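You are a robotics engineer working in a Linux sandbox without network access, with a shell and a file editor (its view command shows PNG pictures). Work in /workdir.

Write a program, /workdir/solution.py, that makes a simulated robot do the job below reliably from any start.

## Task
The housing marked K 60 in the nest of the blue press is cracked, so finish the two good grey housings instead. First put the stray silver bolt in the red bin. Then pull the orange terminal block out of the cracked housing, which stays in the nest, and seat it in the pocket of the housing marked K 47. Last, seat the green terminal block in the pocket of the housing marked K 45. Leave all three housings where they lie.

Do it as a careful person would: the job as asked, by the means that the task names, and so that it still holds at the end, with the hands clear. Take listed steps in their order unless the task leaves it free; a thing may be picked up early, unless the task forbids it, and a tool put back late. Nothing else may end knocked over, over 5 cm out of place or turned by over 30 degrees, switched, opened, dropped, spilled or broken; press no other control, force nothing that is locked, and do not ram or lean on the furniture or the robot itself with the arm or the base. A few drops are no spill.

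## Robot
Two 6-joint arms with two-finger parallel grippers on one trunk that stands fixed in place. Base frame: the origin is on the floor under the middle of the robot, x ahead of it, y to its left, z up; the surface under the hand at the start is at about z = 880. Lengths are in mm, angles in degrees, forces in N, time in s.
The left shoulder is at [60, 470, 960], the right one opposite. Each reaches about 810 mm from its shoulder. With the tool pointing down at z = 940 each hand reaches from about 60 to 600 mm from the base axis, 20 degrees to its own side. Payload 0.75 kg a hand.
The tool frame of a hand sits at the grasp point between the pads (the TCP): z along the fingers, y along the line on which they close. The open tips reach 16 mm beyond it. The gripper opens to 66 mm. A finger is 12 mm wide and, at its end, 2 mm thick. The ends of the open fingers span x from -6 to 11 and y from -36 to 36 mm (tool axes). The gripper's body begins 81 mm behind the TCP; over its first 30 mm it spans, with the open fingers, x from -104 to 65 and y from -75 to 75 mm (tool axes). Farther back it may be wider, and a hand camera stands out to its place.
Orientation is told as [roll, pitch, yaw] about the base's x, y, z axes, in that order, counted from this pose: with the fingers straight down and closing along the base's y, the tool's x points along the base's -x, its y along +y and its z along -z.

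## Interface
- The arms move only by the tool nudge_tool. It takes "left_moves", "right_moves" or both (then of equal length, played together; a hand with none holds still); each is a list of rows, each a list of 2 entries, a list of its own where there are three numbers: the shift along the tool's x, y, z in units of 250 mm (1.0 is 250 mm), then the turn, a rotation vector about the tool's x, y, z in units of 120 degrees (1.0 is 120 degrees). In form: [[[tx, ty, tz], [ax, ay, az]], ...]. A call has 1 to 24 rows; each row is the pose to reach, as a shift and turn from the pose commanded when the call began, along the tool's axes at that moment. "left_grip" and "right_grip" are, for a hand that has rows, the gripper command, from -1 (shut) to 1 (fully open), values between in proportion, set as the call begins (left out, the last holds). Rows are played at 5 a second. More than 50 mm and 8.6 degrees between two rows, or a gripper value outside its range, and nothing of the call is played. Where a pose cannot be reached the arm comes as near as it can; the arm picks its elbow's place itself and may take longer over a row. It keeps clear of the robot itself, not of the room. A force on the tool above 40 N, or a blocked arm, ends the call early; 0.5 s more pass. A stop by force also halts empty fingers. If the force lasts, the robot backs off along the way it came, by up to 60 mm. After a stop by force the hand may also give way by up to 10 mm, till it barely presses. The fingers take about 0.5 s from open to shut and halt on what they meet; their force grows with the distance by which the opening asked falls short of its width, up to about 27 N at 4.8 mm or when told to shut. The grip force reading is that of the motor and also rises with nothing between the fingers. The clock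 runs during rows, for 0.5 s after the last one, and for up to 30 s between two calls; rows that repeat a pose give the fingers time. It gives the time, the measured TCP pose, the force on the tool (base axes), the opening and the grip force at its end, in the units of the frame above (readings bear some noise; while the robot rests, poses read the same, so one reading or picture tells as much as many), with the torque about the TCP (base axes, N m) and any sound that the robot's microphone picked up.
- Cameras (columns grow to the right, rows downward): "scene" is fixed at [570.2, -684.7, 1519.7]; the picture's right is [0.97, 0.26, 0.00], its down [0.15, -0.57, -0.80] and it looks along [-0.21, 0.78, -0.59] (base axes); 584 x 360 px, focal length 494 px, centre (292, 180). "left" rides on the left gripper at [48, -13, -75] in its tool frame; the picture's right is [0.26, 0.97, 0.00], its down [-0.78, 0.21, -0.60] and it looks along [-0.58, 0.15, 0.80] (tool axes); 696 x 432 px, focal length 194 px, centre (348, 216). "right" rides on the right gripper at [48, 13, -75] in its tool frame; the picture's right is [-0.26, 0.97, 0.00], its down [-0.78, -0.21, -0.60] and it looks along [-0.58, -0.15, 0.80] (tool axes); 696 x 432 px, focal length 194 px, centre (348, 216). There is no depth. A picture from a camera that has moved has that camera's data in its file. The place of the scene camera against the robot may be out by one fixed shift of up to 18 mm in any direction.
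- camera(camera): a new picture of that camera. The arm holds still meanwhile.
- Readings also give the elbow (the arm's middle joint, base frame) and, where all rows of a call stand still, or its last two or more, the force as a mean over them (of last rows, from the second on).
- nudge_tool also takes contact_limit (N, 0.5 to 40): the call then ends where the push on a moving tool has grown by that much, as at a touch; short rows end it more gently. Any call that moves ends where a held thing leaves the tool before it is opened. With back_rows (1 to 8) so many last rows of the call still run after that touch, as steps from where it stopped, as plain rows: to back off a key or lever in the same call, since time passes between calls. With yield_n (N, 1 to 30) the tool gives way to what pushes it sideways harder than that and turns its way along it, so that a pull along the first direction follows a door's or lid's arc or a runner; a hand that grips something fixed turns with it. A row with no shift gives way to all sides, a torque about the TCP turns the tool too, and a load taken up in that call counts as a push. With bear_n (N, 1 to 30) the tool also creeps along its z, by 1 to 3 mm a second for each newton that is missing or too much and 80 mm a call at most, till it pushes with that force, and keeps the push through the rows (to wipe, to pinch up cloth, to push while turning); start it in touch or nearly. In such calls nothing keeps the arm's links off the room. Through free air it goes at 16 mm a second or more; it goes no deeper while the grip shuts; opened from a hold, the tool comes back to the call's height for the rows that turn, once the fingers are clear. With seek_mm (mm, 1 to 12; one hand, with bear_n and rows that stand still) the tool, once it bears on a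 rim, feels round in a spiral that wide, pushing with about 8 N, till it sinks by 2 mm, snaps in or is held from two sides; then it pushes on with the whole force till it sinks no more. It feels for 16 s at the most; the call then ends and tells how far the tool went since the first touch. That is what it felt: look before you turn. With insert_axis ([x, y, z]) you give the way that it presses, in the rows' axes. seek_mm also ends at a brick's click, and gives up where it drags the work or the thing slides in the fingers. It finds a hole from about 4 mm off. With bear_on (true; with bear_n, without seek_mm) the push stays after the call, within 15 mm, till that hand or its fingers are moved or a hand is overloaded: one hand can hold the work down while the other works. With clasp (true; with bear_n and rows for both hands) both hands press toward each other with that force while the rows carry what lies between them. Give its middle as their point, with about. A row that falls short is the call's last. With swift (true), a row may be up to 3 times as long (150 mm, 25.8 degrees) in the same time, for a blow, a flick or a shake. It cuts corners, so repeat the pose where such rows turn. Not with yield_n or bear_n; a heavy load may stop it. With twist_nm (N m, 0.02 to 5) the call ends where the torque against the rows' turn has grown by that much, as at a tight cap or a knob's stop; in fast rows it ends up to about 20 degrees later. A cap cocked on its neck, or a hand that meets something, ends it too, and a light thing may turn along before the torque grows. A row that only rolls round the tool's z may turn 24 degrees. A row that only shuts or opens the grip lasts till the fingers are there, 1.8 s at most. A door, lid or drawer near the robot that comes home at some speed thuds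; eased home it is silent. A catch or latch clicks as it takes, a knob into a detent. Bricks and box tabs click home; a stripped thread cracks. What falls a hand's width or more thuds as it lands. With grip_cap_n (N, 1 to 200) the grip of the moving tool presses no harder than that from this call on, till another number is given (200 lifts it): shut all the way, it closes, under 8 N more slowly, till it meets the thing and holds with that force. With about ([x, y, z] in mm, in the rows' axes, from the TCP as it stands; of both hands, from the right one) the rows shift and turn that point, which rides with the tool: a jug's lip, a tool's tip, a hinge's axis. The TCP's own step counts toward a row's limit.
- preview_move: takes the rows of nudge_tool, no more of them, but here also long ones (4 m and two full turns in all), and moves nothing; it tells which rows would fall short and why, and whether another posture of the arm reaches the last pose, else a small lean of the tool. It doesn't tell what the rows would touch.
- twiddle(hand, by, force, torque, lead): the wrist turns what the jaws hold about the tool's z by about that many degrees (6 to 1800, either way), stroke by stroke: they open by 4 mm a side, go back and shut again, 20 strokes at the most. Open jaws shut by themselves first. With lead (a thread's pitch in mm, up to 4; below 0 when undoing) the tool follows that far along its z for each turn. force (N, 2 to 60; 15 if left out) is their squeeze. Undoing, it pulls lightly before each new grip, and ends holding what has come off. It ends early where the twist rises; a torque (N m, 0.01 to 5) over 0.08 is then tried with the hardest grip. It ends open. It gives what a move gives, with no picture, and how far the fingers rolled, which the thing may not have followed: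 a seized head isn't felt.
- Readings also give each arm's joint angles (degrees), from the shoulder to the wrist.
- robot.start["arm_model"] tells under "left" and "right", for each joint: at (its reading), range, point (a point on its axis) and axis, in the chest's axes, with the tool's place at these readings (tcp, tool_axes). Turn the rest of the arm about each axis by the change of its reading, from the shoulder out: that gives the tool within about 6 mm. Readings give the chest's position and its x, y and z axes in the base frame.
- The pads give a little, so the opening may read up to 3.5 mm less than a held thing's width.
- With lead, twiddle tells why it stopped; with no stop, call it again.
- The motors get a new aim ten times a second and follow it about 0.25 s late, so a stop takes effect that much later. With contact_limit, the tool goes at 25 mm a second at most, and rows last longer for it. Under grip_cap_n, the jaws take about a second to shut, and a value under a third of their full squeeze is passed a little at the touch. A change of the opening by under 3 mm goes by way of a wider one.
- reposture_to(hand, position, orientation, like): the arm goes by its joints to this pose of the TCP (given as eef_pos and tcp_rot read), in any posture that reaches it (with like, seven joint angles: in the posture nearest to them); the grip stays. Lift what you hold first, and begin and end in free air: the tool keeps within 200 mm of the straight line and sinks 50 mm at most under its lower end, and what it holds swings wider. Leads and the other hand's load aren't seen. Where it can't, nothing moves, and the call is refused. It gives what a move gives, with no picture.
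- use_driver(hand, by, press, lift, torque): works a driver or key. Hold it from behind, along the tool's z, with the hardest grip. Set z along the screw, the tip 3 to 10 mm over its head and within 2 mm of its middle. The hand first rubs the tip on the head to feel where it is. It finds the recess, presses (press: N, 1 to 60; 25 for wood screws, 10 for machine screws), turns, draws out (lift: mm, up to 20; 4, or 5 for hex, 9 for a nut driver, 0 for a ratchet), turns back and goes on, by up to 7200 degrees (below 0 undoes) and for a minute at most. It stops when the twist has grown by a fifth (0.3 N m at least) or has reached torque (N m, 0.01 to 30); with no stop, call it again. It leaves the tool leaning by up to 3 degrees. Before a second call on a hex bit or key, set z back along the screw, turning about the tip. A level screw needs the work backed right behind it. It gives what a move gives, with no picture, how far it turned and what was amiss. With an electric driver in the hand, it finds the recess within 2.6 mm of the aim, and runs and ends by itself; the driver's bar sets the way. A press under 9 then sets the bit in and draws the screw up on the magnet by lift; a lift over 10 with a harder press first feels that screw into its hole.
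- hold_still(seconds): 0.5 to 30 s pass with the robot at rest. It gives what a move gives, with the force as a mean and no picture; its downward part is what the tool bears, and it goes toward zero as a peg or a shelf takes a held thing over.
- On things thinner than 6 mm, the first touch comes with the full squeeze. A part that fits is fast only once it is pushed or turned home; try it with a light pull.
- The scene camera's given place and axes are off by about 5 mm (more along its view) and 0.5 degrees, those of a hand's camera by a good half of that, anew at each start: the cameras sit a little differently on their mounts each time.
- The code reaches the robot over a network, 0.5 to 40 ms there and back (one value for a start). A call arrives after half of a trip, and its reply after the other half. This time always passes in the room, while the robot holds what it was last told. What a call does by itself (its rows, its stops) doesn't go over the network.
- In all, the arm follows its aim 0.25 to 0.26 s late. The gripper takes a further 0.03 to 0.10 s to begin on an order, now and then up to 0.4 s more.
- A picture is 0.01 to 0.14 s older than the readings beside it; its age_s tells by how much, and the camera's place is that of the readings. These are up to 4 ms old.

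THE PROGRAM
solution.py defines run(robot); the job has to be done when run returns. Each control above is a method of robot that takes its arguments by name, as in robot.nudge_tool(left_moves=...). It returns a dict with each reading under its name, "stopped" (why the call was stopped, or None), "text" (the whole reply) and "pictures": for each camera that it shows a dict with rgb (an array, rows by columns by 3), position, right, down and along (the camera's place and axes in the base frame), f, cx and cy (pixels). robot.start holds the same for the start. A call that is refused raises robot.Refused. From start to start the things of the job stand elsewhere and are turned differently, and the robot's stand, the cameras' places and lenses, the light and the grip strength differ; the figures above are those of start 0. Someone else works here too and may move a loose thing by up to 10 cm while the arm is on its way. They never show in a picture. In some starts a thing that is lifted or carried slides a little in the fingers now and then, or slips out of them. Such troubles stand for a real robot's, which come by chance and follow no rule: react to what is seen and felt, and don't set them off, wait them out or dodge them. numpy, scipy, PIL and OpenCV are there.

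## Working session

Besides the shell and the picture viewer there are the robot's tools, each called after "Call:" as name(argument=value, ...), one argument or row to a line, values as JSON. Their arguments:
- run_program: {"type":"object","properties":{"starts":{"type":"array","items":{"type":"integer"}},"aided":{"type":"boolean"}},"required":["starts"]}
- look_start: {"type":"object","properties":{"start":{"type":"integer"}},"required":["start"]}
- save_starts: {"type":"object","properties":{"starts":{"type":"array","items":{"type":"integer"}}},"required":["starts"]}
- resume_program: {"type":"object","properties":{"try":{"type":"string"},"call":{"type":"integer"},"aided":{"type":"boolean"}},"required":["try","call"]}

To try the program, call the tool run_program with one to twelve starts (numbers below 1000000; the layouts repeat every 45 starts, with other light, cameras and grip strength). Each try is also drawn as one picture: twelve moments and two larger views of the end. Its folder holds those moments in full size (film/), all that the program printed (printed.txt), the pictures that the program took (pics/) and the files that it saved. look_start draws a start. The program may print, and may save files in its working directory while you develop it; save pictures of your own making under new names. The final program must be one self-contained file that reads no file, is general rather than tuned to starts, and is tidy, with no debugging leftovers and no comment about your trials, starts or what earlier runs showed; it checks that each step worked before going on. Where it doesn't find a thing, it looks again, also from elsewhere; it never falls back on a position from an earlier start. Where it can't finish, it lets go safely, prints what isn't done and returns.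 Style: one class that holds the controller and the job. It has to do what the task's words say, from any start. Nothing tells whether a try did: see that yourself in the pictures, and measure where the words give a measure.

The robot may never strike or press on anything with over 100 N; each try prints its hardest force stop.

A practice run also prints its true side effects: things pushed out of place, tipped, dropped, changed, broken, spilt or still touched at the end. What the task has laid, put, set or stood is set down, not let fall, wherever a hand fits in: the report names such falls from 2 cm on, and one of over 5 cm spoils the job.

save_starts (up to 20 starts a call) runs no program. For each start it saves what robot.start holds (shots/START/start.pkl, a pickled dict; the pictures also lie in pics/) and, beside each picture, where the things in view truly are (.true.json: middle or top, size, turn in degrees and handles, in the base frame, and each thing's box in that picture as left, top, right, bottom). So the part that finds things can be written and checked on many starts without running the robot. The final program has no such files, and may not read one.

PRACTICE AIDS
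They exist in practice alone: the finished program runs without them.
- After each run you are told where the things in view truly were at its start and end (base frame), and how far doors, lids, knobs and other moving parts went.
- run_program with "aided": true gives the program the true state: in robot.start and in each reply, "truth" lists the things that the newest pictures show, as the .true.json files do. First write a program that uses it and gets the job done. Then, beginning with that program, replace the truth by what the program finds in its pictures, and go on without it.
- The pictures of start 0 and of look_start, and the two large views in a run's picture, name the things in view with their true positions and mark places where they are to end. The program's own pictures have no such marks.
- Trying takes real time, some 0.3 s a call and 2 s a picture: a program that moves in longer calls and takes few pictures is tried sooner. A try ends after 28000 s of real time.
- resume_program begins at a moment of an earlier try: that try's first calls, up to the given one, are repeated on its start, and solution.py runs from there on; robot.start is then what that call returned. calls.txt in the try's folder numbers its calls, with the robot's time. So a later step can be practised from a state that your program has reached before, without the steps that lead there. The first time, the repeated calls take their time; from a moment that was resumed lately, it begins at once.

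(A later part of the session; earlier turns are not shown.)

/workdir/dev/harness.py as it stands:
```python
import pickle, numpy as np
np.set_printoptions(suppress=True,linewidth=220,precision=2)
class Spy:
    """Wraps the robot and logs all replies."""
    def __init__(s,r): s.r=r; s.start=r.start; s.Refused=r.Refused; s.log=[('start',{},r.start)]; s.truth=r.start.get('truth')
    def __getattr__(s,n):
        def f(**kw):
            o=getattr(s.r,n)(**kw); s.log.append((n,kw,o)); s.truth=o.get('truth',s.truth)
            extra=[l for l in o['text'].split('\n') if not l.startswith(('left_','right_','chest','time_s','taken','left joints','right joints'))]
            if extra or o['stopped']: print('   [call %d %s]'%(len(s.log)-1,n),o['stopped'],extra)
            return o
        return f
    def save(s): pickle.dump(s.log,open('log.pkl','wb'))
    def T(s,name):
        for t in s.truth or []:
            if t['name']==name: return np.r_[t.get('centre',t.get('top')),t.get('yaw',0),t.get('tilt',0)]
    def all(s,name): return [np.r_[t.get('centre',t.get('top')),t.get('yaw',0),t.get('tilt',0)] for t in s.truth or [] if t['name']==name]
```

Call:
run_program(
  starts=[8],
  aided=true,
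)

```text
start 8: the program crashed; ended at 0 s after 1 calls; force stops 0; side effects: none; picture: runs/007_start8/film.png
truly, at the start (base frame, mm): bolt middle [424.0, -210.0, 899.0], turned -118.0 degrees; red reject bin middle [355.0, -64.0, 920.0], turned 144.0 degrees; terminal block middle [658.0, -78.0, 931.0], turned -90.0 degrees; K 47 pocket top [418.0, -259.0, 888.0], turned -90.0 degrees; terminal block middle [524.0, 159.0, 893.0], turned 9.0 degrees; K 45 pocket top [375.0, 171.0, 888.0], turned -55.0 degrees; switch housing middle [397.0, 160.0, 892.0], turned -55.0 degrees; switch housing middle [430.0, -281.0, 892.0], turned -90.0 degrees; press lever middle [679.0, -82.0, 1196.0], turned to -0.0 degrees (shut 0.0, open 70.0); press ram middle [684.0, -127.0, 1074.0], slid to -0.0 (shut -1.0, open 52.0)
truly, at the end (base frame, mm): bolt middle [424.0, -210.0, 899.0], turned -118.0 degrees; red reject bin middle [355.0, -64.0, 920.0], turned 144.0 degrees; terminal block middle [658.0, -78.0, 931.0], turned -90.0 degrees; K 47 pocket top [418.0, -259.0, 888.0], turned -90.0 degrees; terminal block middle [524.0, 159.0, 893.0], turned 9.0 degrees; K 45 pocket top [375.0, 171.0, 888.0], turned -55.0 degrees; switch housing middle [397.0, 160.0, 892.0], turned -55.0 degrees; switch housing middle [430.0, -281.0, 892.0], turned -90.0 degrees; press lever middle [679.0, -82.0, 1196.0], turned to -0.0 degrees (shut 0.0, open 70.0); press ram middle [684.0, -127.0, 1074.0], slid to -0.0 (shut -1.0, open 52.0)
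truly, parts that move: press lever turns from 0 (shut) to 70 (open) degrees: -0 at the start, -0 to -0 on the way, -0 at the end; press ram slides from -1 (shut) to 52 (open) mm: -0 at the start, -0 to -0 on the way, -0 at the end
                                                                                                                                                                                                                                                                                                                                                                                                                                                                                                                                                                                                                                                                                                                                                                                                                                                                                                                                                                                                                                                                                                                                                                                                                                                                                                                                                                                                                                                                           
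Traceback (most recent call last):
  File "solution.py", line 6, in run
    try: go(r)
         ~~^^^
  File "solution.py", line 16, in go
    J.reposture(h,raised(B@grasp,150))
    ~~~~~~~~~~~^^^^^^^^^^^^^^^^^^^^^^^
  File "/workdir/dev/job.py", line 649, in reposture
    self.state = self.robot.reposture_to(hand=hand, position=goal[:3, 3].tolist(), orientation=angles.tolist())
                 ~~~~~~~~~~~~~~~~~~~~~~~^^^^^^^^^^^^^^^^^^^^^^^^^^^^^^^^^^^^^^^^^^^^^^^^^^^^^^^^^^^^^^^^^^^^^^^
  File "/workdir/dev/harness.py", line 8, in f
    o=getattr(s.r,n)(**kw); s.log.append((n,kw,o)); s.truth=o.get('truth',s.truth)
Refused: it found no way there; nothing moved
```

```bash
cd /workdir; cat $(ls -d runs/*|tail -1)/printed.txt | cut -c1-200
```

```text
left [-1.21 -3.44  1.82 -0.02 -0.06  0.35] 0.9305555555555556
right [ 1.35  0.84 -2.35  0.42  0.18 -0.44] 0.8611111111111112
                                                                                                                                                                                                        
Traceback (most recent call last):
  File "solution.py", line 6, in run
    try: go(r)
         ~~^^^
  File "solution.py", line 16, in go
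    J.reposture(h,raised(B@grasp,150))
    ~~~~~~~~~~~^^^^^^^^^^^^^^^^^^^^^^^
  File "/workdir/dev/job.py", line 649, in reposture
    self.state = self.robot.reposture_to(hand=hand, position=goal[:3, 3].tolist(), orientation=angles.tolist())
                 ~~~~~~~~~~~~~~~~~~~~~~~^^^^^^^^^^^^^^^^^^^^^^^^^^^^^^^^^^^^^^^^^^^^^^^^^^^^^^^^^^^^^^^^^^^^^^^
  File "/workdir/dev/harness.py", line 8, in f
    o=getattr(s.r,n)(**kw); s.log.append((n,kw,o)); s.truth=o.get('truth',s.truth)
Refused: it found no way there; nothing moved
```

```bash
cd /workdir; ls dev runs; cat solution.py
```

```text
dev:
__pycache__
ba.py
ba_b.pkl
ba_b.py
ba_b2.pkl
ba_b2.py
ba_f.py
ba_h.pkl
ba_h.py
ba_h2.pkl
ba_h2.py
base.py
build.sh
crop.py
harness.py
job.py
p1.py
p2.py
p3.py
p4.py
plot.py
sheet.py
t_scene.py
vis.py

runs:
003_start3
004_start3
005_start26
006_start1
007_start8
import sys; sys.path.insert(0,'/workdir/dev')
from job import *
from harness import *
def run(robot):
    r=Spy(robot)
    try: go(r)
    finally: r.save(); print(' '*3000)
def go(r):
    J=Job(r); h='left'
    for k in HANDS:
        f=J.calibrate(k,r.start['pictures'][k]); print(k,twist_between(np.eye(4),f.pose),f.share)
    def mv(g,**kw):
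        J.move(h,g,**kw); print('  mv err',twist_between(g,J.tool(h)),'dq',J.dbg[0][:3],'lag',J.dbg[2],'F',J.state[h+'_contact_force'])
    G=[t for t in r.all('terminal block') if t[2]<900][0]; B=level(*G[:4]); K=r.T('K 45 pocket'); H=level(K[0],K[1],900,K[3])
    grasp=level(0,0,0,90)@pose((0,0,12.9-11),FINGERS_DOWN)@level(-3,0,-16)
    J.reposture(h,raised(B@grasp,150))
    for up in (70,30,30,12,0,0):
        mv(raised(B@grasp,up)); v=J.look(h); b=colour_blobs(v,'green',893)[0]
        f=match_block(v,'green',b.mask,[level(*b.place,y) for y in range(0,360,30)] if up==70 else [B],(15,15,15,3,3,20)); 
        print('block',twist_between(B,f.pose),f.share,f.cover,f.marks,f.doubt); B=f.pose
    J.grip(h,0,4); print('opening',J.state[h+'_opening'],J.state[h+'_finger_force'],r.all('terminal block'))
    held=inverse(grasp)
    def see(first=False):
        nonlocal held,H
        v=J.look(h); T=J.tool(h)
        f=fit_block(hiding(v,v.blind&False),'green',T@held,(3,3,3,5,5,5)); print(' held',twist_between(inverse(grasp),inverse(T)@f.pose),'%.2f %.2f'%(f.share,f.cover),f.doubt); held=inverse(T)@f.pose
        if first is None: return
        v.blind|=silhouette(v,[apply(f.pose,BLOCK_CORNERS)],3)
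        if first:
            g=housing_guesses(v,H[:2,3]-40,H[:2,3]+40,1)[0]; f=fit_housing(v,g.pose)
        else: f=fit_edges(v,H,HOUSING_EDGES,(5,3,2,2),(3,3,3,.5,.5,1))
        print(' housing',twist_between(H,f.pose),'%.2f %d %d'%(f.share,f.count,f.marks),f.doubt); H=f.pose
        print(' REL',twist_between(SEATED,inverse(H)@T@held),'call',len(r.log)-1)
    mv(raised(J.tool(h),60)); see(None)
    g=raised(H@SEATED@grasp,50); mv(g@level(-35,0,0)); see(True); mv(raised(H@SEATED@inverse(held),35)@level(-35,0,0)); see()
    for up in (30,22,17,15,15,14,9,4,0):
        mv(H@raised(SEATED,up)@inverse(held),step=10); see()
    print(r.all('terminal block'),r.T('K 45 pocket'))
    mv(H@raised(SEATED,-4)@inverse(held),step=2); see()
    print(r.all('terminal block'),r.T('K 45 pocket'))
    J.grip(h,50,3); mv(raised(J.tool(h),50)); J.look(h)
```

```bash
cd /workdir/dev; cat p1.py p2.py
```

```text
"""Finish two switch housings: bolt into the bin, orange block into K 47, green block into K 45.

Poses are 4 x 4 matrices, lengths are in mm and angles in degrees. The arms' own readings are
only good to a centimetre, so every grasp and insertion is steered by the hand's camera, which
fits edge models of the parts to its pictures.
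"""
from itertools import product
from types import SimpleNamespace

import cv2
import numpy as np
from scipy.optimize import least_squares, minimize
from scipy.spatial.transform import Rotation

HANDS = ("left", "right")
BENCH = 880.0
UP = np.array([0.0, 0.0, 1.0])


# ---------------------------------------------------------------------------------- geometry

def spin(vector):
    return Rotation.from_rotvec(np.asarray(vector, float), degrees=True).as_matrix()


def turn_of(matrix):
    return Rotation.from_matrix(matrix).as_rotvec(degrees=True)


def pose(place=(0, 0, 0), axes=np.eye(3)):
    result = np.eye(4)
    result[:3, :3], result[:3, 3] = axes, place
    return result


def level(x, y, z, yaw=0.0):
    return pose((x, y, z), spin((0, 0, yaw)))


def inverse(frame):
    return pose(-frame[:3, :3].T @ frame[:3, 3], frame[:3, :3].T)


def apply(frame, points):
    return np.asarray(points, float) @ frame[:3, :3].T + frame[:3, 3]


def shifted(frame, by):
    return pose(frame[:3, 3] + by, frame[:3, :3])


def raised(frame, by):
    return shifted(frame, by * UP)


def nudged(frame, twist):
    """The frame shifted by twist[:3] and turned about its own origin by twist[3:]."""
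    return pose(frame[:3, 3] + twist[:3], spin(twist[3:]) @ frame[:3, :3])


def twist_between(start, end):
    return np.r_[end[:3, 3] - start[:3, 3], turn_of(end[:3, :3] @ start[:3, :3].T)]


def gap_between(start, end):
    """Distance and angle between two poses."""
    twist = twist_between(start, end)
    return np.linalg.norm(twist[:3]), np.linalg.norm(twist[3:])


def yaw_of(frame):
    return np.degrees(np.arctan2(frame[1, 0], frame[0, 0]))


def angle_between(a, b):
    return np.degrees(np.arctan2(np.linalg.norm(np.cross(a, b)), np.dot(a, b)))


def unit(vectors):
    vectors = np.asarray(vectors, float)
    return vectors / np.maximum(np.linalg.norm(vectors, axis=-1, keepdims=True), 1e-9)


def corners(low, high):
    return np.array(list(product(*zip(low, high))), float)


# ------------------------------------------------------------------------ shapes of the parts
#
# Housing: origin in the middle of the pocket's rim, x toward the label, y along the cable channel.
# Block: origin in its middle, z toward the screws; it fits when its axes are the housing's.
# Bolt: origin in the middle of its head, x along the shank.
# Bin: origin in the middle of its underside.
# Press, test fixture and bench: in the frame of the housing that lies in the press's nest.

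RIM_HEIGHT, NEST_RIM_HEIGHT, POCKET_DEPTH, LABEL_HEIGHT = 20.0, 50.0, 12.0, 4.3
POCKET = [(-19.5, 14.5), (-19.5, -14.5), (19.5, -14.5), (19.5, 7.93), (12.93, 14.5)]
HOUSING_OUTLINE = [(-32, 51), (-32, -12), (-17, -27), (76, -27), (76, 51)]
HOUSING_HOLES = [(-25.85, 17.0), (-25.85, -3.0), (12.0, -20.8)]
HOUSING_BOXES = [((-33, -28, -20), (77, 52, 0)), ((24, -24, 0), (74, 48, 4.3)),
                 ((-16, 32, 0), (16, 42, 4))]
LETTER_K = [[(33.65, 5.9), (33.65, -5.4)], [(36.0, 0.1), (41.3, 5.9)], [(36.9, 0.5), (41.7, -5.4)]]
DIGITS = {"4": [[(54.45, 5.9), (54.45, -5.4)], [(48.3, -2.3), (56.7, -2.3)],
                [(49.0, -1.7), (54.0, 5.9)]],
          "5": [[(65, 5.1), (59.5, 5.1), (59.2, 0.5), (62, 1.5), (64.5, 0), (65, -2), (64, -4.2),
                 (61.7, -4.9), (59.3, -4), (58.6, -2.8)]],
          "7": [[(58.3, 5.1), (65, 5.1), (62.3, 0), (61, -5.4)]]}

BLOCK_HALF = np.array([18.5, 13.3, 12.9])
BLOCK_OUTLINE = [(-18.5, -13.25), (18.5, -13.25), (18.5, 7.05), (12.2, 13.35), (-18.5, 13.35)]
BLOCK_CORNERS = np.array([(x, y, z) for x, y in BLOCK_OUTLINE for z in (-12.9, 12.9)])
TERMINALS = (-12, -4, 4, 12)
SEATED = level(0, 0, BLOCK_HALF[2] - POCKET_DEPTH)

BOLT_LENGTH, BOLT_RADIUS, BOLT_HEAD_RADIUS = 54.0, 5.0, 9.0
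BIN_HALF, BIN_HEIGHT, BIN_WALL = 95.0, 80.0, 4.0
BIN_BOX = ((-BIN_HALF, -BIN_HALF, 0), (BIN_HALF, BIN_HALF, BIN_HEIGHT))

PRESS_BLUE = [((-60, -56, -50), (108, 182, -28)), ((20, 2, 122), (78, 162, 198))]
PRESS_BOXES = PRESS_BLUE + [
    ((-45, -40, -28), (89, 64, -12)),      # nest
    ((35, 12, 50), (63, 40, 240)),         # ram
    ((27, 110, -28), (71, 154, 220)),      # column
    ((-8, 30, 150), (20, 72, 240)),        # lever's hub
    ((-10, -26, 240), (18, 42, 380)),      # lever
    ((205, -60, -50), (600, 160, -36)),    # test fixture's plate
    ((225, -42, -36), (600, 160, 150))]    # test fixture
BENCH_TOP = ((-363, -428), (900, 400))

# Kinds of edge samples: darker on the left, any contrast, gold on the left, a coloured outline.
DARK, ANY, GOLD, OUTLINE = range(4)


def edge(start, end, count, kind, face=UP, other_face=(0, 0, 0)):
    """Samples along an edge, which shows where just one of its two faces does."""
    start, end = np.array(start, float), np.array(end, float)
    return [np.r_[start + (end - start) * (i + 1) / (count + 1), unit(end - start), face,
                  other_face, kind] for i in range(count)]


def edge_line(points, z, spacing, kind):
    return [sample for a, b in zip(points, points[1:]) for sample in
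            edge((*a, z), (*b, z), max(1, int(np.linalg.norm(np.subtract(a, b)) / spacing)), kind)]


def edge_ring(x, y, z, radius):
    return [np.r_[x + radius * np.cos(a), y + radius * np.sin(a), z, -np.sin(a), np.cos(a), 0, UP,
                  0, 0, 0, DARK] for a in np.linspace(0, 2 * np.pi, 10, endpoint=False)]


def edge_prism(outline, bottom, tops, spacing):
    """The outline edges of an upright prism whose corners reach the given heights."""
    outline = np.array(outline, float)
    sides = np.roll(outline, -1, axis=0) - outline
    faces = np.c_[unit(sides)[:, ::-1] * (1, -1), np.zeros(len(sides))]
    samples = []
    for i, (a, b) in enumerate(zip(outline, outline + sides)):
        count = int(np.linalg.norm(b - a) / spacing)
        samples += edge((*a, tops[i]), (*b, tops[(i + 1) % len(tops)]), count, OUTLINE, UP, faces[i])
        samples += edge((*a, bottom), (*b, bottom), count, OUTLINE, faces[i], -UP)
        samples += edge((*a, bottom), (*a, tops[i]), int((tops[i] - bottom) / spacing), OUTLINE,
                        faces[i - 1], faces[i])
    return samples


def housing_edges(cracked):
    samples = edge_line([(-4.5, 14.5)] + POCKET + [(4.5, 14.5)], 0, 2, DARK)
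    for near, far in ((14.5, 31), (44, 51)):
        samples += edge_line([(4.5, near), (4.5, far)], 0, 2, DARK)
        samples += edge_line([(-4.5, far), (-4.5, near)], 0, 2, DARK)
    samples += edge_line([(4.5, 32.3), (-4.5, 32.3)], 1.9, 2.5, DARK)
    samples += edge_line([(-4.5, 41.9), (4.5, 41.9)], 1.9, 2.5, DARK)
    for x, y in HOUSING_HOLES:
        samples += edge_ring(x, y, 0, 3.4)
    for x in TERMINALS:
        strip = [(x - 1.2, -9.75), (x + 1.2, -9.75), (x + 1.2, 9.75), (x - 1.2, 9.75)]
        samples += edge_line(strip + strip[:1], -11.45, 3.8, GOLD)
    for line in ([(-32, 47), (-32, -12), (-17, -27), (70, -27)], [(70, 51), (6, 51)],
                 [(-6, 51), (-28, 51)]):
        samples += edge_line(line, 0, 3.5, ANY)
    label = [(29.1, -17.95), (29.1, 7.95), (69.05, 7.95), (69.05, -17.95)]
    samples += edge_line(label + label[:1], LABEL_HEIGHT, 3, DARK)
    for a, b in map(np.array, LETTER_K + ([] if cracked else DIGITS["4"][:2])):
        side = unit(b - a)[::-1] * (0.95, -0.95)
        samples += edge_line([a + side, b + side], LABEL_HEIGHT, 2.5, DARK)
        samples += edge_line([b - side, a - side], LABEL_HEIGHT, 2.5, DARK)
    return np.array(samples)


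def block_edges():
    top = BLOCK_HALF[2]
    samples = [s for s in edge_prism(BLOCK_OUTLINE, -top, [top] * 5, 2.5)
               if s[1] > -5.7 or s[2] < top - 2.5]
    samples += edge((-18.5, -13.25, top - 4.5), (18.5, -13.25, top - 4.5), 6, OUTLINE, UP, (0, -1, 0))
    for x in TERMINALS:
        samples += edge_ring(x, 3.27, top, 3.08)
        samples += edge_line([(x + 3, -5.67), (x - 3, -5.67)], top, 2, DARK)
        wire_hole = [(x - 2.4, 8.6), (x - 2.4, 3.0), (x + 2.4, 3.0), (x + 2.4, 8.6)]
        for (xa, za), (xb, zb) in zip(wire_hole, wire_hole[1:]):
            samples += edge((xa, -13.1, za), (xb, -13.1, zb), 2, DARK, (0, -1, -0.3))
    return np.array(samples)


def finger_edges(opening):
    samples = []
    for side in (1, -1):
        for a, b, count in (((-18.2, 4.17, -34), (-1.58, 0, 15.85), 16),
                            ((-1.58, 0, 15.85), (8.0, 0, 15.85), 4),
                            ((8.0, 1.41, 15.85), (16.7, 16.92, -24), 16)):
            ends = (np.array([a, b]) + (0, opening / 2, 0)) * (1, side, 1)
            samples += edge(*ends[::-side], count, DARK, (1, 0, 0))
    return np.array(samples)


HOUSING_EDGES, CRACKED_EDGES, BLOCK_EDGES = housing_edges(False), housing_edges(True), block_edges()
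BIN_EDGES = np.array(edge_prism([(-91, -95), (91, -95), (95, -91), (95, 91), (91, 95), (-91, 95),
                                 (-95, 91), (-95, -91)], 0, [BIN_HEIGHT] * 8, 8))

# A finger's cross sections: z, the span in x, and the span in y beyond half the opening.
FINGER = np.array([(16, -2, 8, 0, 2), (-24, -15, 20, 3, 17), (-45, -21, 27, 4, 23),
                   (-58, -22, 34, 4, 25), (-72, -20, 24, 2, 25)], float)


# ------------------------------------------------------------------------------------ vision

# Hue from, hue to, least saturation, and the direction of the colour in RGB.
COLOURS = {"red": (-14, 7, 0.38, (1, -0.5, -0.5)), "orange": (8, 23, 0.42, (1, -0.2, -0.8)),
           "green": (100, 150, 0.26, (-0.5, 1, -0.5)), "blue": (205, 232, 0.26, (-1, 0, 1))}


def make_view(picture, camera):
    """A picture, balanced so that the bench is an even grey, with its camera's pose."""
    rgb = picture["rgb"].astype(np.float32)
    pixels = rgb[::4, ::4].reshape(-1, 3)
    peak = pixels.max(axis=1)
    grey = pixels[(np.ptp(pixels, axis=1) < 0.2 * peak) & (peak > 100) & (peak < 252)]
    if len(grey) > 100:
        rgb *= 185 / np.median(grey, axis=0)
    hsv = cv2.cvtColor(cv2.GaussianBlur(rgb, (0, 0), 0.6), cv2.COLOR_RGB2HSV)
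    return SimpleNamespace(rgb=rgb, hsv=hsv, camera=camera, f=picture["f"],
                           centre=np.array([picture["cx"], picture["cy"]]) - 0.5,
                           blind=np.zeros(rgb.shape[:2], bool))


def camera_pose(picture):
    axes = np.stack([picture["right"], picture["down"], picture["along"]], axis=1)
    return pose(picture["position"], Rotation.from_matrix(axes).as_matrix())


def project(view, points):
    local = apply(inverse(view.camera), points)
    return view.f * local[..., :2] / np.maximum(local[..., 2:], 3.0) + view.centre


def on_plane(view, pixel, z):
    """Where a pixel's ray meets the level plane z; far away for a ray that does not sink."""
    ray = view.camera[:3, :3] @ np.r_[(pixel - view.centre) / view.f, 1]
    return view.camera[:3, 3] + ray * (z - view.camera[2, 3]) / min(ray[2], -1e-3)


def in_sight(view, pixels, margin=3):
    height, width = view.blind.shape
    u, v = np.round(pixels[..., 0]).astype(int), np.round(pixels[..., 1]).astype(int)
    inside = (u >= margin) & (u < width - margin) & (v >= margin) & (v < height - margin)
    return inside & ~view.blind[np.clip(v, 0, height - 1), np.clip(u, 0, width - 1)]


def sample(image, pixels, interpolation=cv2.INTER_LINEAR):
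    pixels = np.clip(pixels, -10, 4000).astype(np.float32)
    return cv2.remap(image, pixels[..., 0], pixels[..., 1], interpolation,
                     borderMode=cv2.BORDER_REPLICATE)


def silhouette(view, solids, grow=0):
    """The pixels covered by convex solids, each given by its corners."""
    mask = np.zeros(view.blind.shape, np.uint8)
    for points in solids:
        depth = apply(inverse(view.camera), points)[:, 2] - 3.0
        ahead = depth > 0
        if ahead.any():
            cuts = [a + (b - a) * da / (da - db) for a, da in zip(points[ahead], depth[ahead])
                    for b, db in zip(points[~ahead], depth[~ahead])]
            pixels = project(view, np.vstack([points[ahead]] + cuts))
            cv2.fillConvexPoly(mask, cv2.convexHull(np.round(pixels * 4).astype(np.int32)), 1, shift=2)
    if grow:
        mask = cv2.dilate(mask, np.ones((2 * grow + 1,) * 2, np.uint8))
    return mask > 0


def hiding(view, mask):
    return SimpleNamespace(**{**vars(view), "blind": mask})


def finger_solids(tool, opening):
    sections = [[corners((x0, opening / 2 + y0, z), (x1, opening / 2 + y1, z))[::2] * (1, side, 1)
                 for z, x0, x1, y0, y1 in FINGER] for side in (1, -1)]
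    return [apply(tool, np.vstack(pair)) for finger in sections for pair in zip(finger, finger[1:])]


def colour_mask(view, colour):
    low, high, saturation, _ = COLOURS[colour]
    return (((view.hsv[..., 0] - low) % 360 < high - low) & (view.hsv[..., 1] > saturation)
            & (view.hsv[..., 1] * view.hsv[..., 2] > 13))


def colour_blobs(view, colour, z):
    """Patches of a colour, largest first, with their place and width if they lie at height z."""
    mask = (colour_mask(view, colour) & ~view.blind).astype(np.uint8)
    mask = cv2.morphologyEx(mask, cv2.MORPH_CLOSE, np.ones((3, 3), np.uint8))
    mask = cv2.morphologyEx(mask, cv2.MORPH_OPEN, np.ones((3, 3), np.uint8))
    _, labels, stats, middles = cv2.connectedComponentsWithStats(mask)
    blobs = []
    for i in 1 + np.argsort(-stats[1:, cv2.CC_STAT_AREA])[:12]:
        area = stats[i, cv2.CC_STAT_AREA]
        place = on_plane(view, middles[i], z)
        local = apply(inverse(view.camera), place)
        if area >= 16 and local[2] > 0:
            width = np.sqrt(area * unit(local)[2]) * local[2] / view.f
            blobs.append(SimpleNamespace(mask=labels == i, pixel=middles[i], place=place, width=width))
    return blobs


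def find_edges(view, frame, edges, reach, tint):
    """Looks for each visible edge sample within reach pixels of where the pose puts it."""
    toward_eye = apply(inverse(frame), view.camera[:3, 3]) - edges[:, :3]
    front = np.sum(toward_eye * edges[:, 6:9], axis=1) > 0
    shown = front != (np.sum(toward_eye * edges[:, 9:12], axis=1) > 0)
    at_rim = edges[:, :2] - toward_eye[:, :2] * edges[:, 2:3] / np.maximum(toward_eye[:, 2:], 1)
    shown &= (edges[:, 12] != GOLD) | np.all(np.abs(at_rim) < (17.5, 12.5), axis=1)
    pixels = project(view, apply(frame, edges[:, :3]))
    shown &= in_sight(view, pixels)
    if shown.sum() < 8:
        return None
    edges, pixels, kind = edges[shown], pixels[shown], edges[shown, 12:]
    forward = edges[:, 3:6] * np.where(front[shown], 0.1, -0.1)[:, None]
    along = unit(project(view, apply(frame, edges[:, :3] + forward)) - pixels)
    normals = along[:, ::-1] * (-1, 1)
    step = 0.25 if reach < 5 else 0.75
    offsets = np.arange(-reach - 1, reach + 1.01, step)
    line = pixels[:, None] + normals[:, None] * offsets[:, None]
    profile = sum(sample(view.rgb, line + k * along[:, None], cv2.INTER_CUBIC) for k in (-1, 0, 1)) / 3
    span = round(0.75 / step)
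    slope, offsets = profile[:, 2 * span:] - profile[:, :-2 * span], offsets[span:-span]
    contrast, fading = np.linalg.norm(slope, axis=2) / np.sqrt(3), -slope @ np.array(tint, float)
    strength = np.select([kind == DARK, kind == ANY, kind == GOLD],
                         [slope.mean(axis=2), contrast, slope @ (-1, 0, 0.5)],
                         fading if reach > 2.5 else contrast * (fading > 1))
    rows = np.arange(len(edges))
    best = 1 + np.argmax((strength * np.exp(-0.5 * (offsets / reach) ** 2))[:, 1:-1], axis=1)
    before, peak, after = (strength[rows, best + k] for k in (-1, 0, 1))
    offset = offsets[best] + step * np.clip((before - after) / (2 * (before + after) - 4 * peak - 1e-6), -1, 1)
    offset += 0.19 * np.clip(slope[rows, best].mean(axis=1) / 25, -1, 1)  # light bleeds into dark
    found = (peak > 4) & (peak >= before) & (peak >= after)
    return SimpleNamespace(points=edges[:, :3], pixels=pixels + normals * offset[:, None], normals=normals,
                           weights=found * np.clip(peak / 25, 0, 1), kinds=kind[:, 0])


def fit_edges(view, frame, edges, reaches, slack, tint=(0, 0, 0), expected=None):
    """Fits a pose to a picture. slack: how far each of its six freedoms may stray from expected."""
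    expected = frame if expected is None else expected
    stiffness = np.diag(1 / np.square(np.array(slack, float)))
    to_camera = inverse(view.camera)
    for reach in reaches:
        seen = find_edges(view, frame, edges, reach, tint)
        if seen is None:
            return SimpleNamespace(pose=frame, share=0.0, count=0, marks=0.0, doubt=np.full(6, 99.0))
        noise = 0.2 * reach
        for _ in range(4):
            world = apply(frame, seen.points)
            local = apply(to_camera, world)
            depth = np.maximum(local[:, 2:], 3.0)
            misses = np.sum((project(view, world) - seen.pixels) * seen.normals, axis=1)
            inward = -np.sum(seen.normals * local[:, :2] / depth, axis=1)
            by_shift = view.f / depth * np.c_[seen.normals, inward] @ to_camera[:3, :3]
            jacobian = np.c_[by_shift, np.radians(np.cross(world - frame[:3, 3], by_shift))]
            weights = seen.weights / (noise ** 2 + misses ** 2)
            normal = jacobian.T @ (weights[:, None] * jacobian) + stiffness
            pull = jacobian.T @ (weights * misses) + stiffness @ twist_between(expected, frame)
            frame = nudged(frame, -np.linalg.solve(normal, pull))
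    good = (seen.weights > 0) & (np.abs(misses) < 0.7)
    marks = seen.kinds == DARK
    return SimpleNamespace(pose=frame, share=good.mean(), count=int(good.sum()),
                           marks=np.sum((good * seen.weights)[marks]) - 0.3 * marks.sum(),
                           doubt=np.sqrt(np.diag(np.linalg.inv(normal))))


def overlap(view, mask, solids):
    drawn = silhouette(view, solids) & ~view.blind
    return np.count_nonzero(drawn & mask) / max(1, np.count_nonzero(drawn | mask))


def match_boxes(view, mask, boxes, guesses):
    """The level pose at which boxes best cover a mask, and how well they do."""
    def misfit(frame):
        return -overlap(view, mask, [apply(frame, corners(*box)) for box in boxes])

    def moved(frame, by):
        return nudged(frame, np.r_[by[:2], 0, 0, 0, by[2]])

    results = []
    for guess in sorted(guesses, key=misfit)[:3]:
        best = minimize(lambda by: misfit(moved(guess, by)), np.zeros(3), method="Nelder-Mead",
                        options={"initial_simplex": np.vstack([np.zeros(3), np.diag([20, 20, 10])]),
                                 "xatol": 1.0, "fatol": 0.002, "maxfev": 120})
        results.append((moved(guess, best.x), -best.fun))
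    return max(results, key=lambda result: result[1])


def on_bench(place):
    return 170 < place[0] < 780 and abs(place[1]) < 600


def find_press(view):
    """The pose of the housing in the nest, from the blue press and the orange block it holds."""
    blue = colour_mask(view, "blue") & ~view.blind
    results = []
    for blob in colour_blobs(view, "orange", BENCH + NEST_RIM_HEIGHT + 9):
        if on_bench(blob.place) and 10 < blob.width < 55:
            near = silhouette(view, [blob.place + corners((-190, -190, -60), (190, 190, 200))])
            guesses = [level(*blob.place[:2], BENCH + NEST_RIM_HEIGHT, yaw) for yaw in range(0, 360, 3)]
            scores = [overlap(view, blue & near, [apply(guess, corners(*box)) for box in PRESS_BLUE])
                      for guess in guesses]
            results.append((guesses[np.argmax(scores)], max(scores)))
    frame, score = max(results, key=lambda result: result[1], default=(None, 0))
    return frame if score > 0.3 else None


def find_bin(view):
    blobs = [b for b in colour_blobs(view, "red", BENCH + 40) if on_bench(b.place) and b.width > 90]
    if not blobs:
        return None
    guesses = [level(*blobs[0].place[:2], BENCH, yaw) for yaw in range(0, 90, 15)]
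    frame, score = match_boxes(view, blobs[0].mask, [BIN_BOX], guesses)
    return fit_bin(view, frame).pose if score > 0.7 else None


def fit_bin(view, frame, slack=(20, 20, 0.1, 0.1, 0.1, 10)):
    return fit_edges(view, frame, BIN_EDGES, (14, 8, 5, 3, 3), slack, COLOURS["red"][3])


def top_view(view, frame, low, high, scale):
    """The grey picture of a rectangle in a frame's xy plane (rows along y), and where it is seen."""
    x, y = np.meshgrid(np.arange(low[0], high[0], scale), np.arange(low[1], high[1], scale))
    pixels = project(view, apply(frame, np.dstack([x, y, 0 * x])))
    return sample(view.hsv[..., 2], pixels), in_sight(view, pixels)


def draw_strokes(canvas, strokes, origin, scale, width, shade):
    for stroke in strokes:
        points = np.round((np.array(stroke) - origin) / scale).astype(np.int32)
        cv2.polylines(canvas, [points], False, shade, max(1, round(width / scale)))


def housing_templates(scale, radius):
    """A sketch of a housing's top and its mask for each of 36 headings, centred on the pocket."""
    fine = 0.5
    sketch, mask = np.ones((2, round(2 * radius / fine), round(2 * radius / fine)), np.float32)
    mask[:] = 0
    cv2.fillPoly(mask, [np.int32((np.array(HOUSING_OUTLINE) * 0.97 + radius) / fine)], 1)
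    draw_strokes(sketch, [[(0, 14), (0, 28)], [(0, 46), (0, 51)]], -radius, fine, 9, 0.55)
    cv2.fillPoly(sketch, [np.int32((np.array(POCKET) + radius) / fine)], 0.4)
    draw_strokes(sketch, [[(-6, 0), (6, 0)]], -radius, fine, 17, 0.62)
    draw_strokes(sketch, [[hole, hole] for hole in HOUSING_HOLES], -radius, fine, 6.8, 0.35)
    draw_strokes(sketch, LETTER_K + DIGITS["4"], -radius, fine, 1.6, 0.3)
    draw_strokes(sketch, DIGITS["5"] + DIGITS["7"], -radius, fine, 1.6, 0.6)
    draw_strokes(sketch, [[(35, -11), (63, -11)]], -radius, fine, 4, 0.85)
    sketch = cv2.GaussianBlur(sketch, (0, 0), 1.3 / fine)
    size = round(2 * radius / scale)
    templates = []
    for yaw in range(0, 360, 10):
        turn = spin((0, 0, yaw))[:2, :2] * fine / scale
        warp = np.c_[turn, radius / scale - turn @ np.full(2, radius / fine)]
        templates.append((yaw, *(cv2.warpAffine(layer, warp, (size, size)) for layer in (sketch, mask))))
    return templates


def housing_guesses(view, low, high, count):
    """The likeliest poses of housings whose pockets lie in a rectangle of the bench."""
    scale, radius = 2.0, 96.0
    coloured = cv2.morphologyEx(np.uint8(view.hsv[..., 1] > 0.24), cv2.MORPH_OPEN, np.ones((9, 9), np.uint8))
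    view = hiding(view, view.blind | (cv2.dilate(coloured, np.ones((3, 3), np.uint8)) > 0))
    grey, seen = top_view(view, level(0, 0, BENCH + RIM_HEIGHT), np.subtract(low, radius),
                          np.add(high, radius), scale / 2)
    grey, seen = (cv2.resize(layer.astype(np.float32), None, fx=0.5, fy=0.5, interpolation=cv2.INTER_AREA)
                  for layer in ((grey - 150) * seen, seen))

    def total(image, kernel):
        return cv2.matchTemplate(image, kernel, cv2.TM_CCORR)

    scores, yaws = [], []
    for yaw, sketch, mask in housing_templates(scale, radius):
        area = total(seen, mask) + 1
        grey_sum, sketch_sum = total(grey, mask), total(seen, mask * sketch)
        grey_spread = np.maximum(total(grey * grey, mask) - grey_sum ** 2 / area, 0) + 150 * area
        sketch_spread = np.maximum(total(seen, mask * sketch ** 2) - sketch_sum ** 2 / area, 0) + 8
        match = (total(grey, mask * sketch) - grey_sum * sketch_sum / area) / np.sqrt(grey_spread * sketch_spread)
        scores.append(match * np.minimum(1, area / (0.7 * mask.sum())) * (grey_sum / area > -50))
        yaws.append(yaw)
    best, heading = np.max(scores, axis=0), np.argmax(scores, axis=0)
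    guesses = []
    while len(guesses) < count and best.max() > 0.3:
        row, column = np.unravel_index(best.argmax(), best.shape)
        frame = level(low[0] + column * scale, low[1] + row * scale, BENCH + RIM_HEIGHT, yaws[heading[row, column]])
        guesses.append(SimpleNamespace(pose=frame, score=best.max()))
        cv2.circle(best, (int(column), int(row)), round(25 / scale), 0, -1)
    return guesses


def fit_housing(view, frame, edges=HOUSING_EDGES):
    """The best fit from a rough pose, which is tried nearer and farther along the line of sight."""
    sight = frame[:3, 3] - view.camera[:3, 3]
    first = float(np.clip(5 * view.f / np.linalg.norm(sight), 3, 9))
    fits = [fit_edges(view, shifted(frame, farther * unit(sight)), edges, (first, 0.7 * first, 3, 3, 2, 2),
                      (15, 15, 15, 3, 3, 8)) for farther in (0, 9, -9)]
    return max(fits, key=lambda fit: fit.marks)


def read_label(view, frame):
    """'K 45' or 'K 47' by the last digit on a housing, or None where it cannot be told."""
    low, high, scale = np.array([57.3, -7.0]), (67.5, 7.5), 0.25
    grey, seen = top_view(view, frame @ level(0, 0, LABEL_HEIGHT), low - 0.75, np.add(high, 0.75), scale)
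    scores = {}
    for digit in "57":
        sketch = np.ones(np.subtract(grey.shape, 6), np.float32)
        draw_strokes(sketch, DIGITS[digit], low, scale, 1.7, 0)
        scores[digit] = cv2.matchTemplate(grey, cv2.GaussianBlur(sketch, (0, 0), 2.5), cv2.TM_CCOEFF_NORMED).max()
    digit = max(scores, key=scores.get)
    clear = seen.mean() > 0.9 and scores[digit] > max(0.55, min(scores.values()) + 0.15)
    return "K 4" + digit if clear else None


def resting_axes():
    """The block's axes as it lies on each of its six sides; the first is upright."""
    return [spin(turn) for turn in ((0, 0, 0), (90, 0, 0), (-90, 0, 0), (0, 90, 0), (0, -90, 0), (180, 0, 0))]


def fit_block(view, colour, frame, slack, reaches=(6, 4, 3, 2, 2), expected=None):
    """Fits a block's pose and rates it by its edges, its markings and the colour it covers."""
    fit = fit_edges(view, frame, BLOCK_EDGES, reaches, slack, COLOURS[colour][3], expected)
    solid = apply(fit.pose, BLOCK_CORNERS)
    near = silhouette(view, [solid], 8) & ~view.blind
    fit.cover = overlap(view, filled(colour_mask(view, colour) & near) & near, [solid])
    fit.score = fit.share + fit.cover + fit.marks / 60
    return fit


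def filled(mask):
    """The convex hull of a mask."""
    result = np.zeros(mask.shape, np.uint8)
    if mask.any():
        cv2.fillConvexPoly(result, cv2.convexHull(cv2.findNonZero(mask.astype(np.uint8))), 1)
    return result > 0


def cropped(view, mask, margin):
    """The part of a view around a mask, and that part of the mask."""
    x, y, width, height = cv2.boundingRect(mask.astype(np.uint8))
    left, top = max(0, x - margin), max(0, y - margin)
    part = np.s_[top:y + height + margin, left:x + width + margin]
    return SimpleNamespace(rgb=view.rgb[part].copy(), hsv=view.hsv[part], blind=view.blind[part], f=view.f,
                           camera=view.camera, centre=view.centre - (left, top)), mask[part]


def match_block(view, colour, mask, guesses, slack):
    """The best fit to a patch of colour among rough poses, each first slid onto the patch."""
    view, mask = cropped(view, filled(mask) & ~view.blind, 45)
    patch = cv2.moments(mask.astype(np.uint8))
    tried = []
    for frame in guesses:
        for _ in range(3):
            drawn = cv2.moments((silhouette(view, [apply(frame, BLOCK_CORNERS)]) & ~view.blind).astype(np.uint8))
            if drawn["m00"] > 0:
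                slide = [patch[m] / patch["m00"] - drawn[m] / drawn["m00"] for m in ("m10", "m01")]
                local = apply(inverse(view.camera), frame[:3, 3])
                farther = np.clip(np.sqrt(drawn["m00"] / patch["m00"]) - 1, -3 / local[2], 3 / local[2])
                frame = shifted(frame, view.camera[:3, :3] @ (np.r_[slide, 0] * local[2] / view.f + farther * local))
        tried.append((overlap(view, mask, [apply(frame, BLOCK_CORNERS)]), frame))
    tried.sort(key=lambda result: -result[0])
    fits = [fit_block(view, colour, frame, slack) for _, frame in tried[:max(4, len(tried) // 2)]]
    return max(fits, key=lambda fit: fit.score)
```

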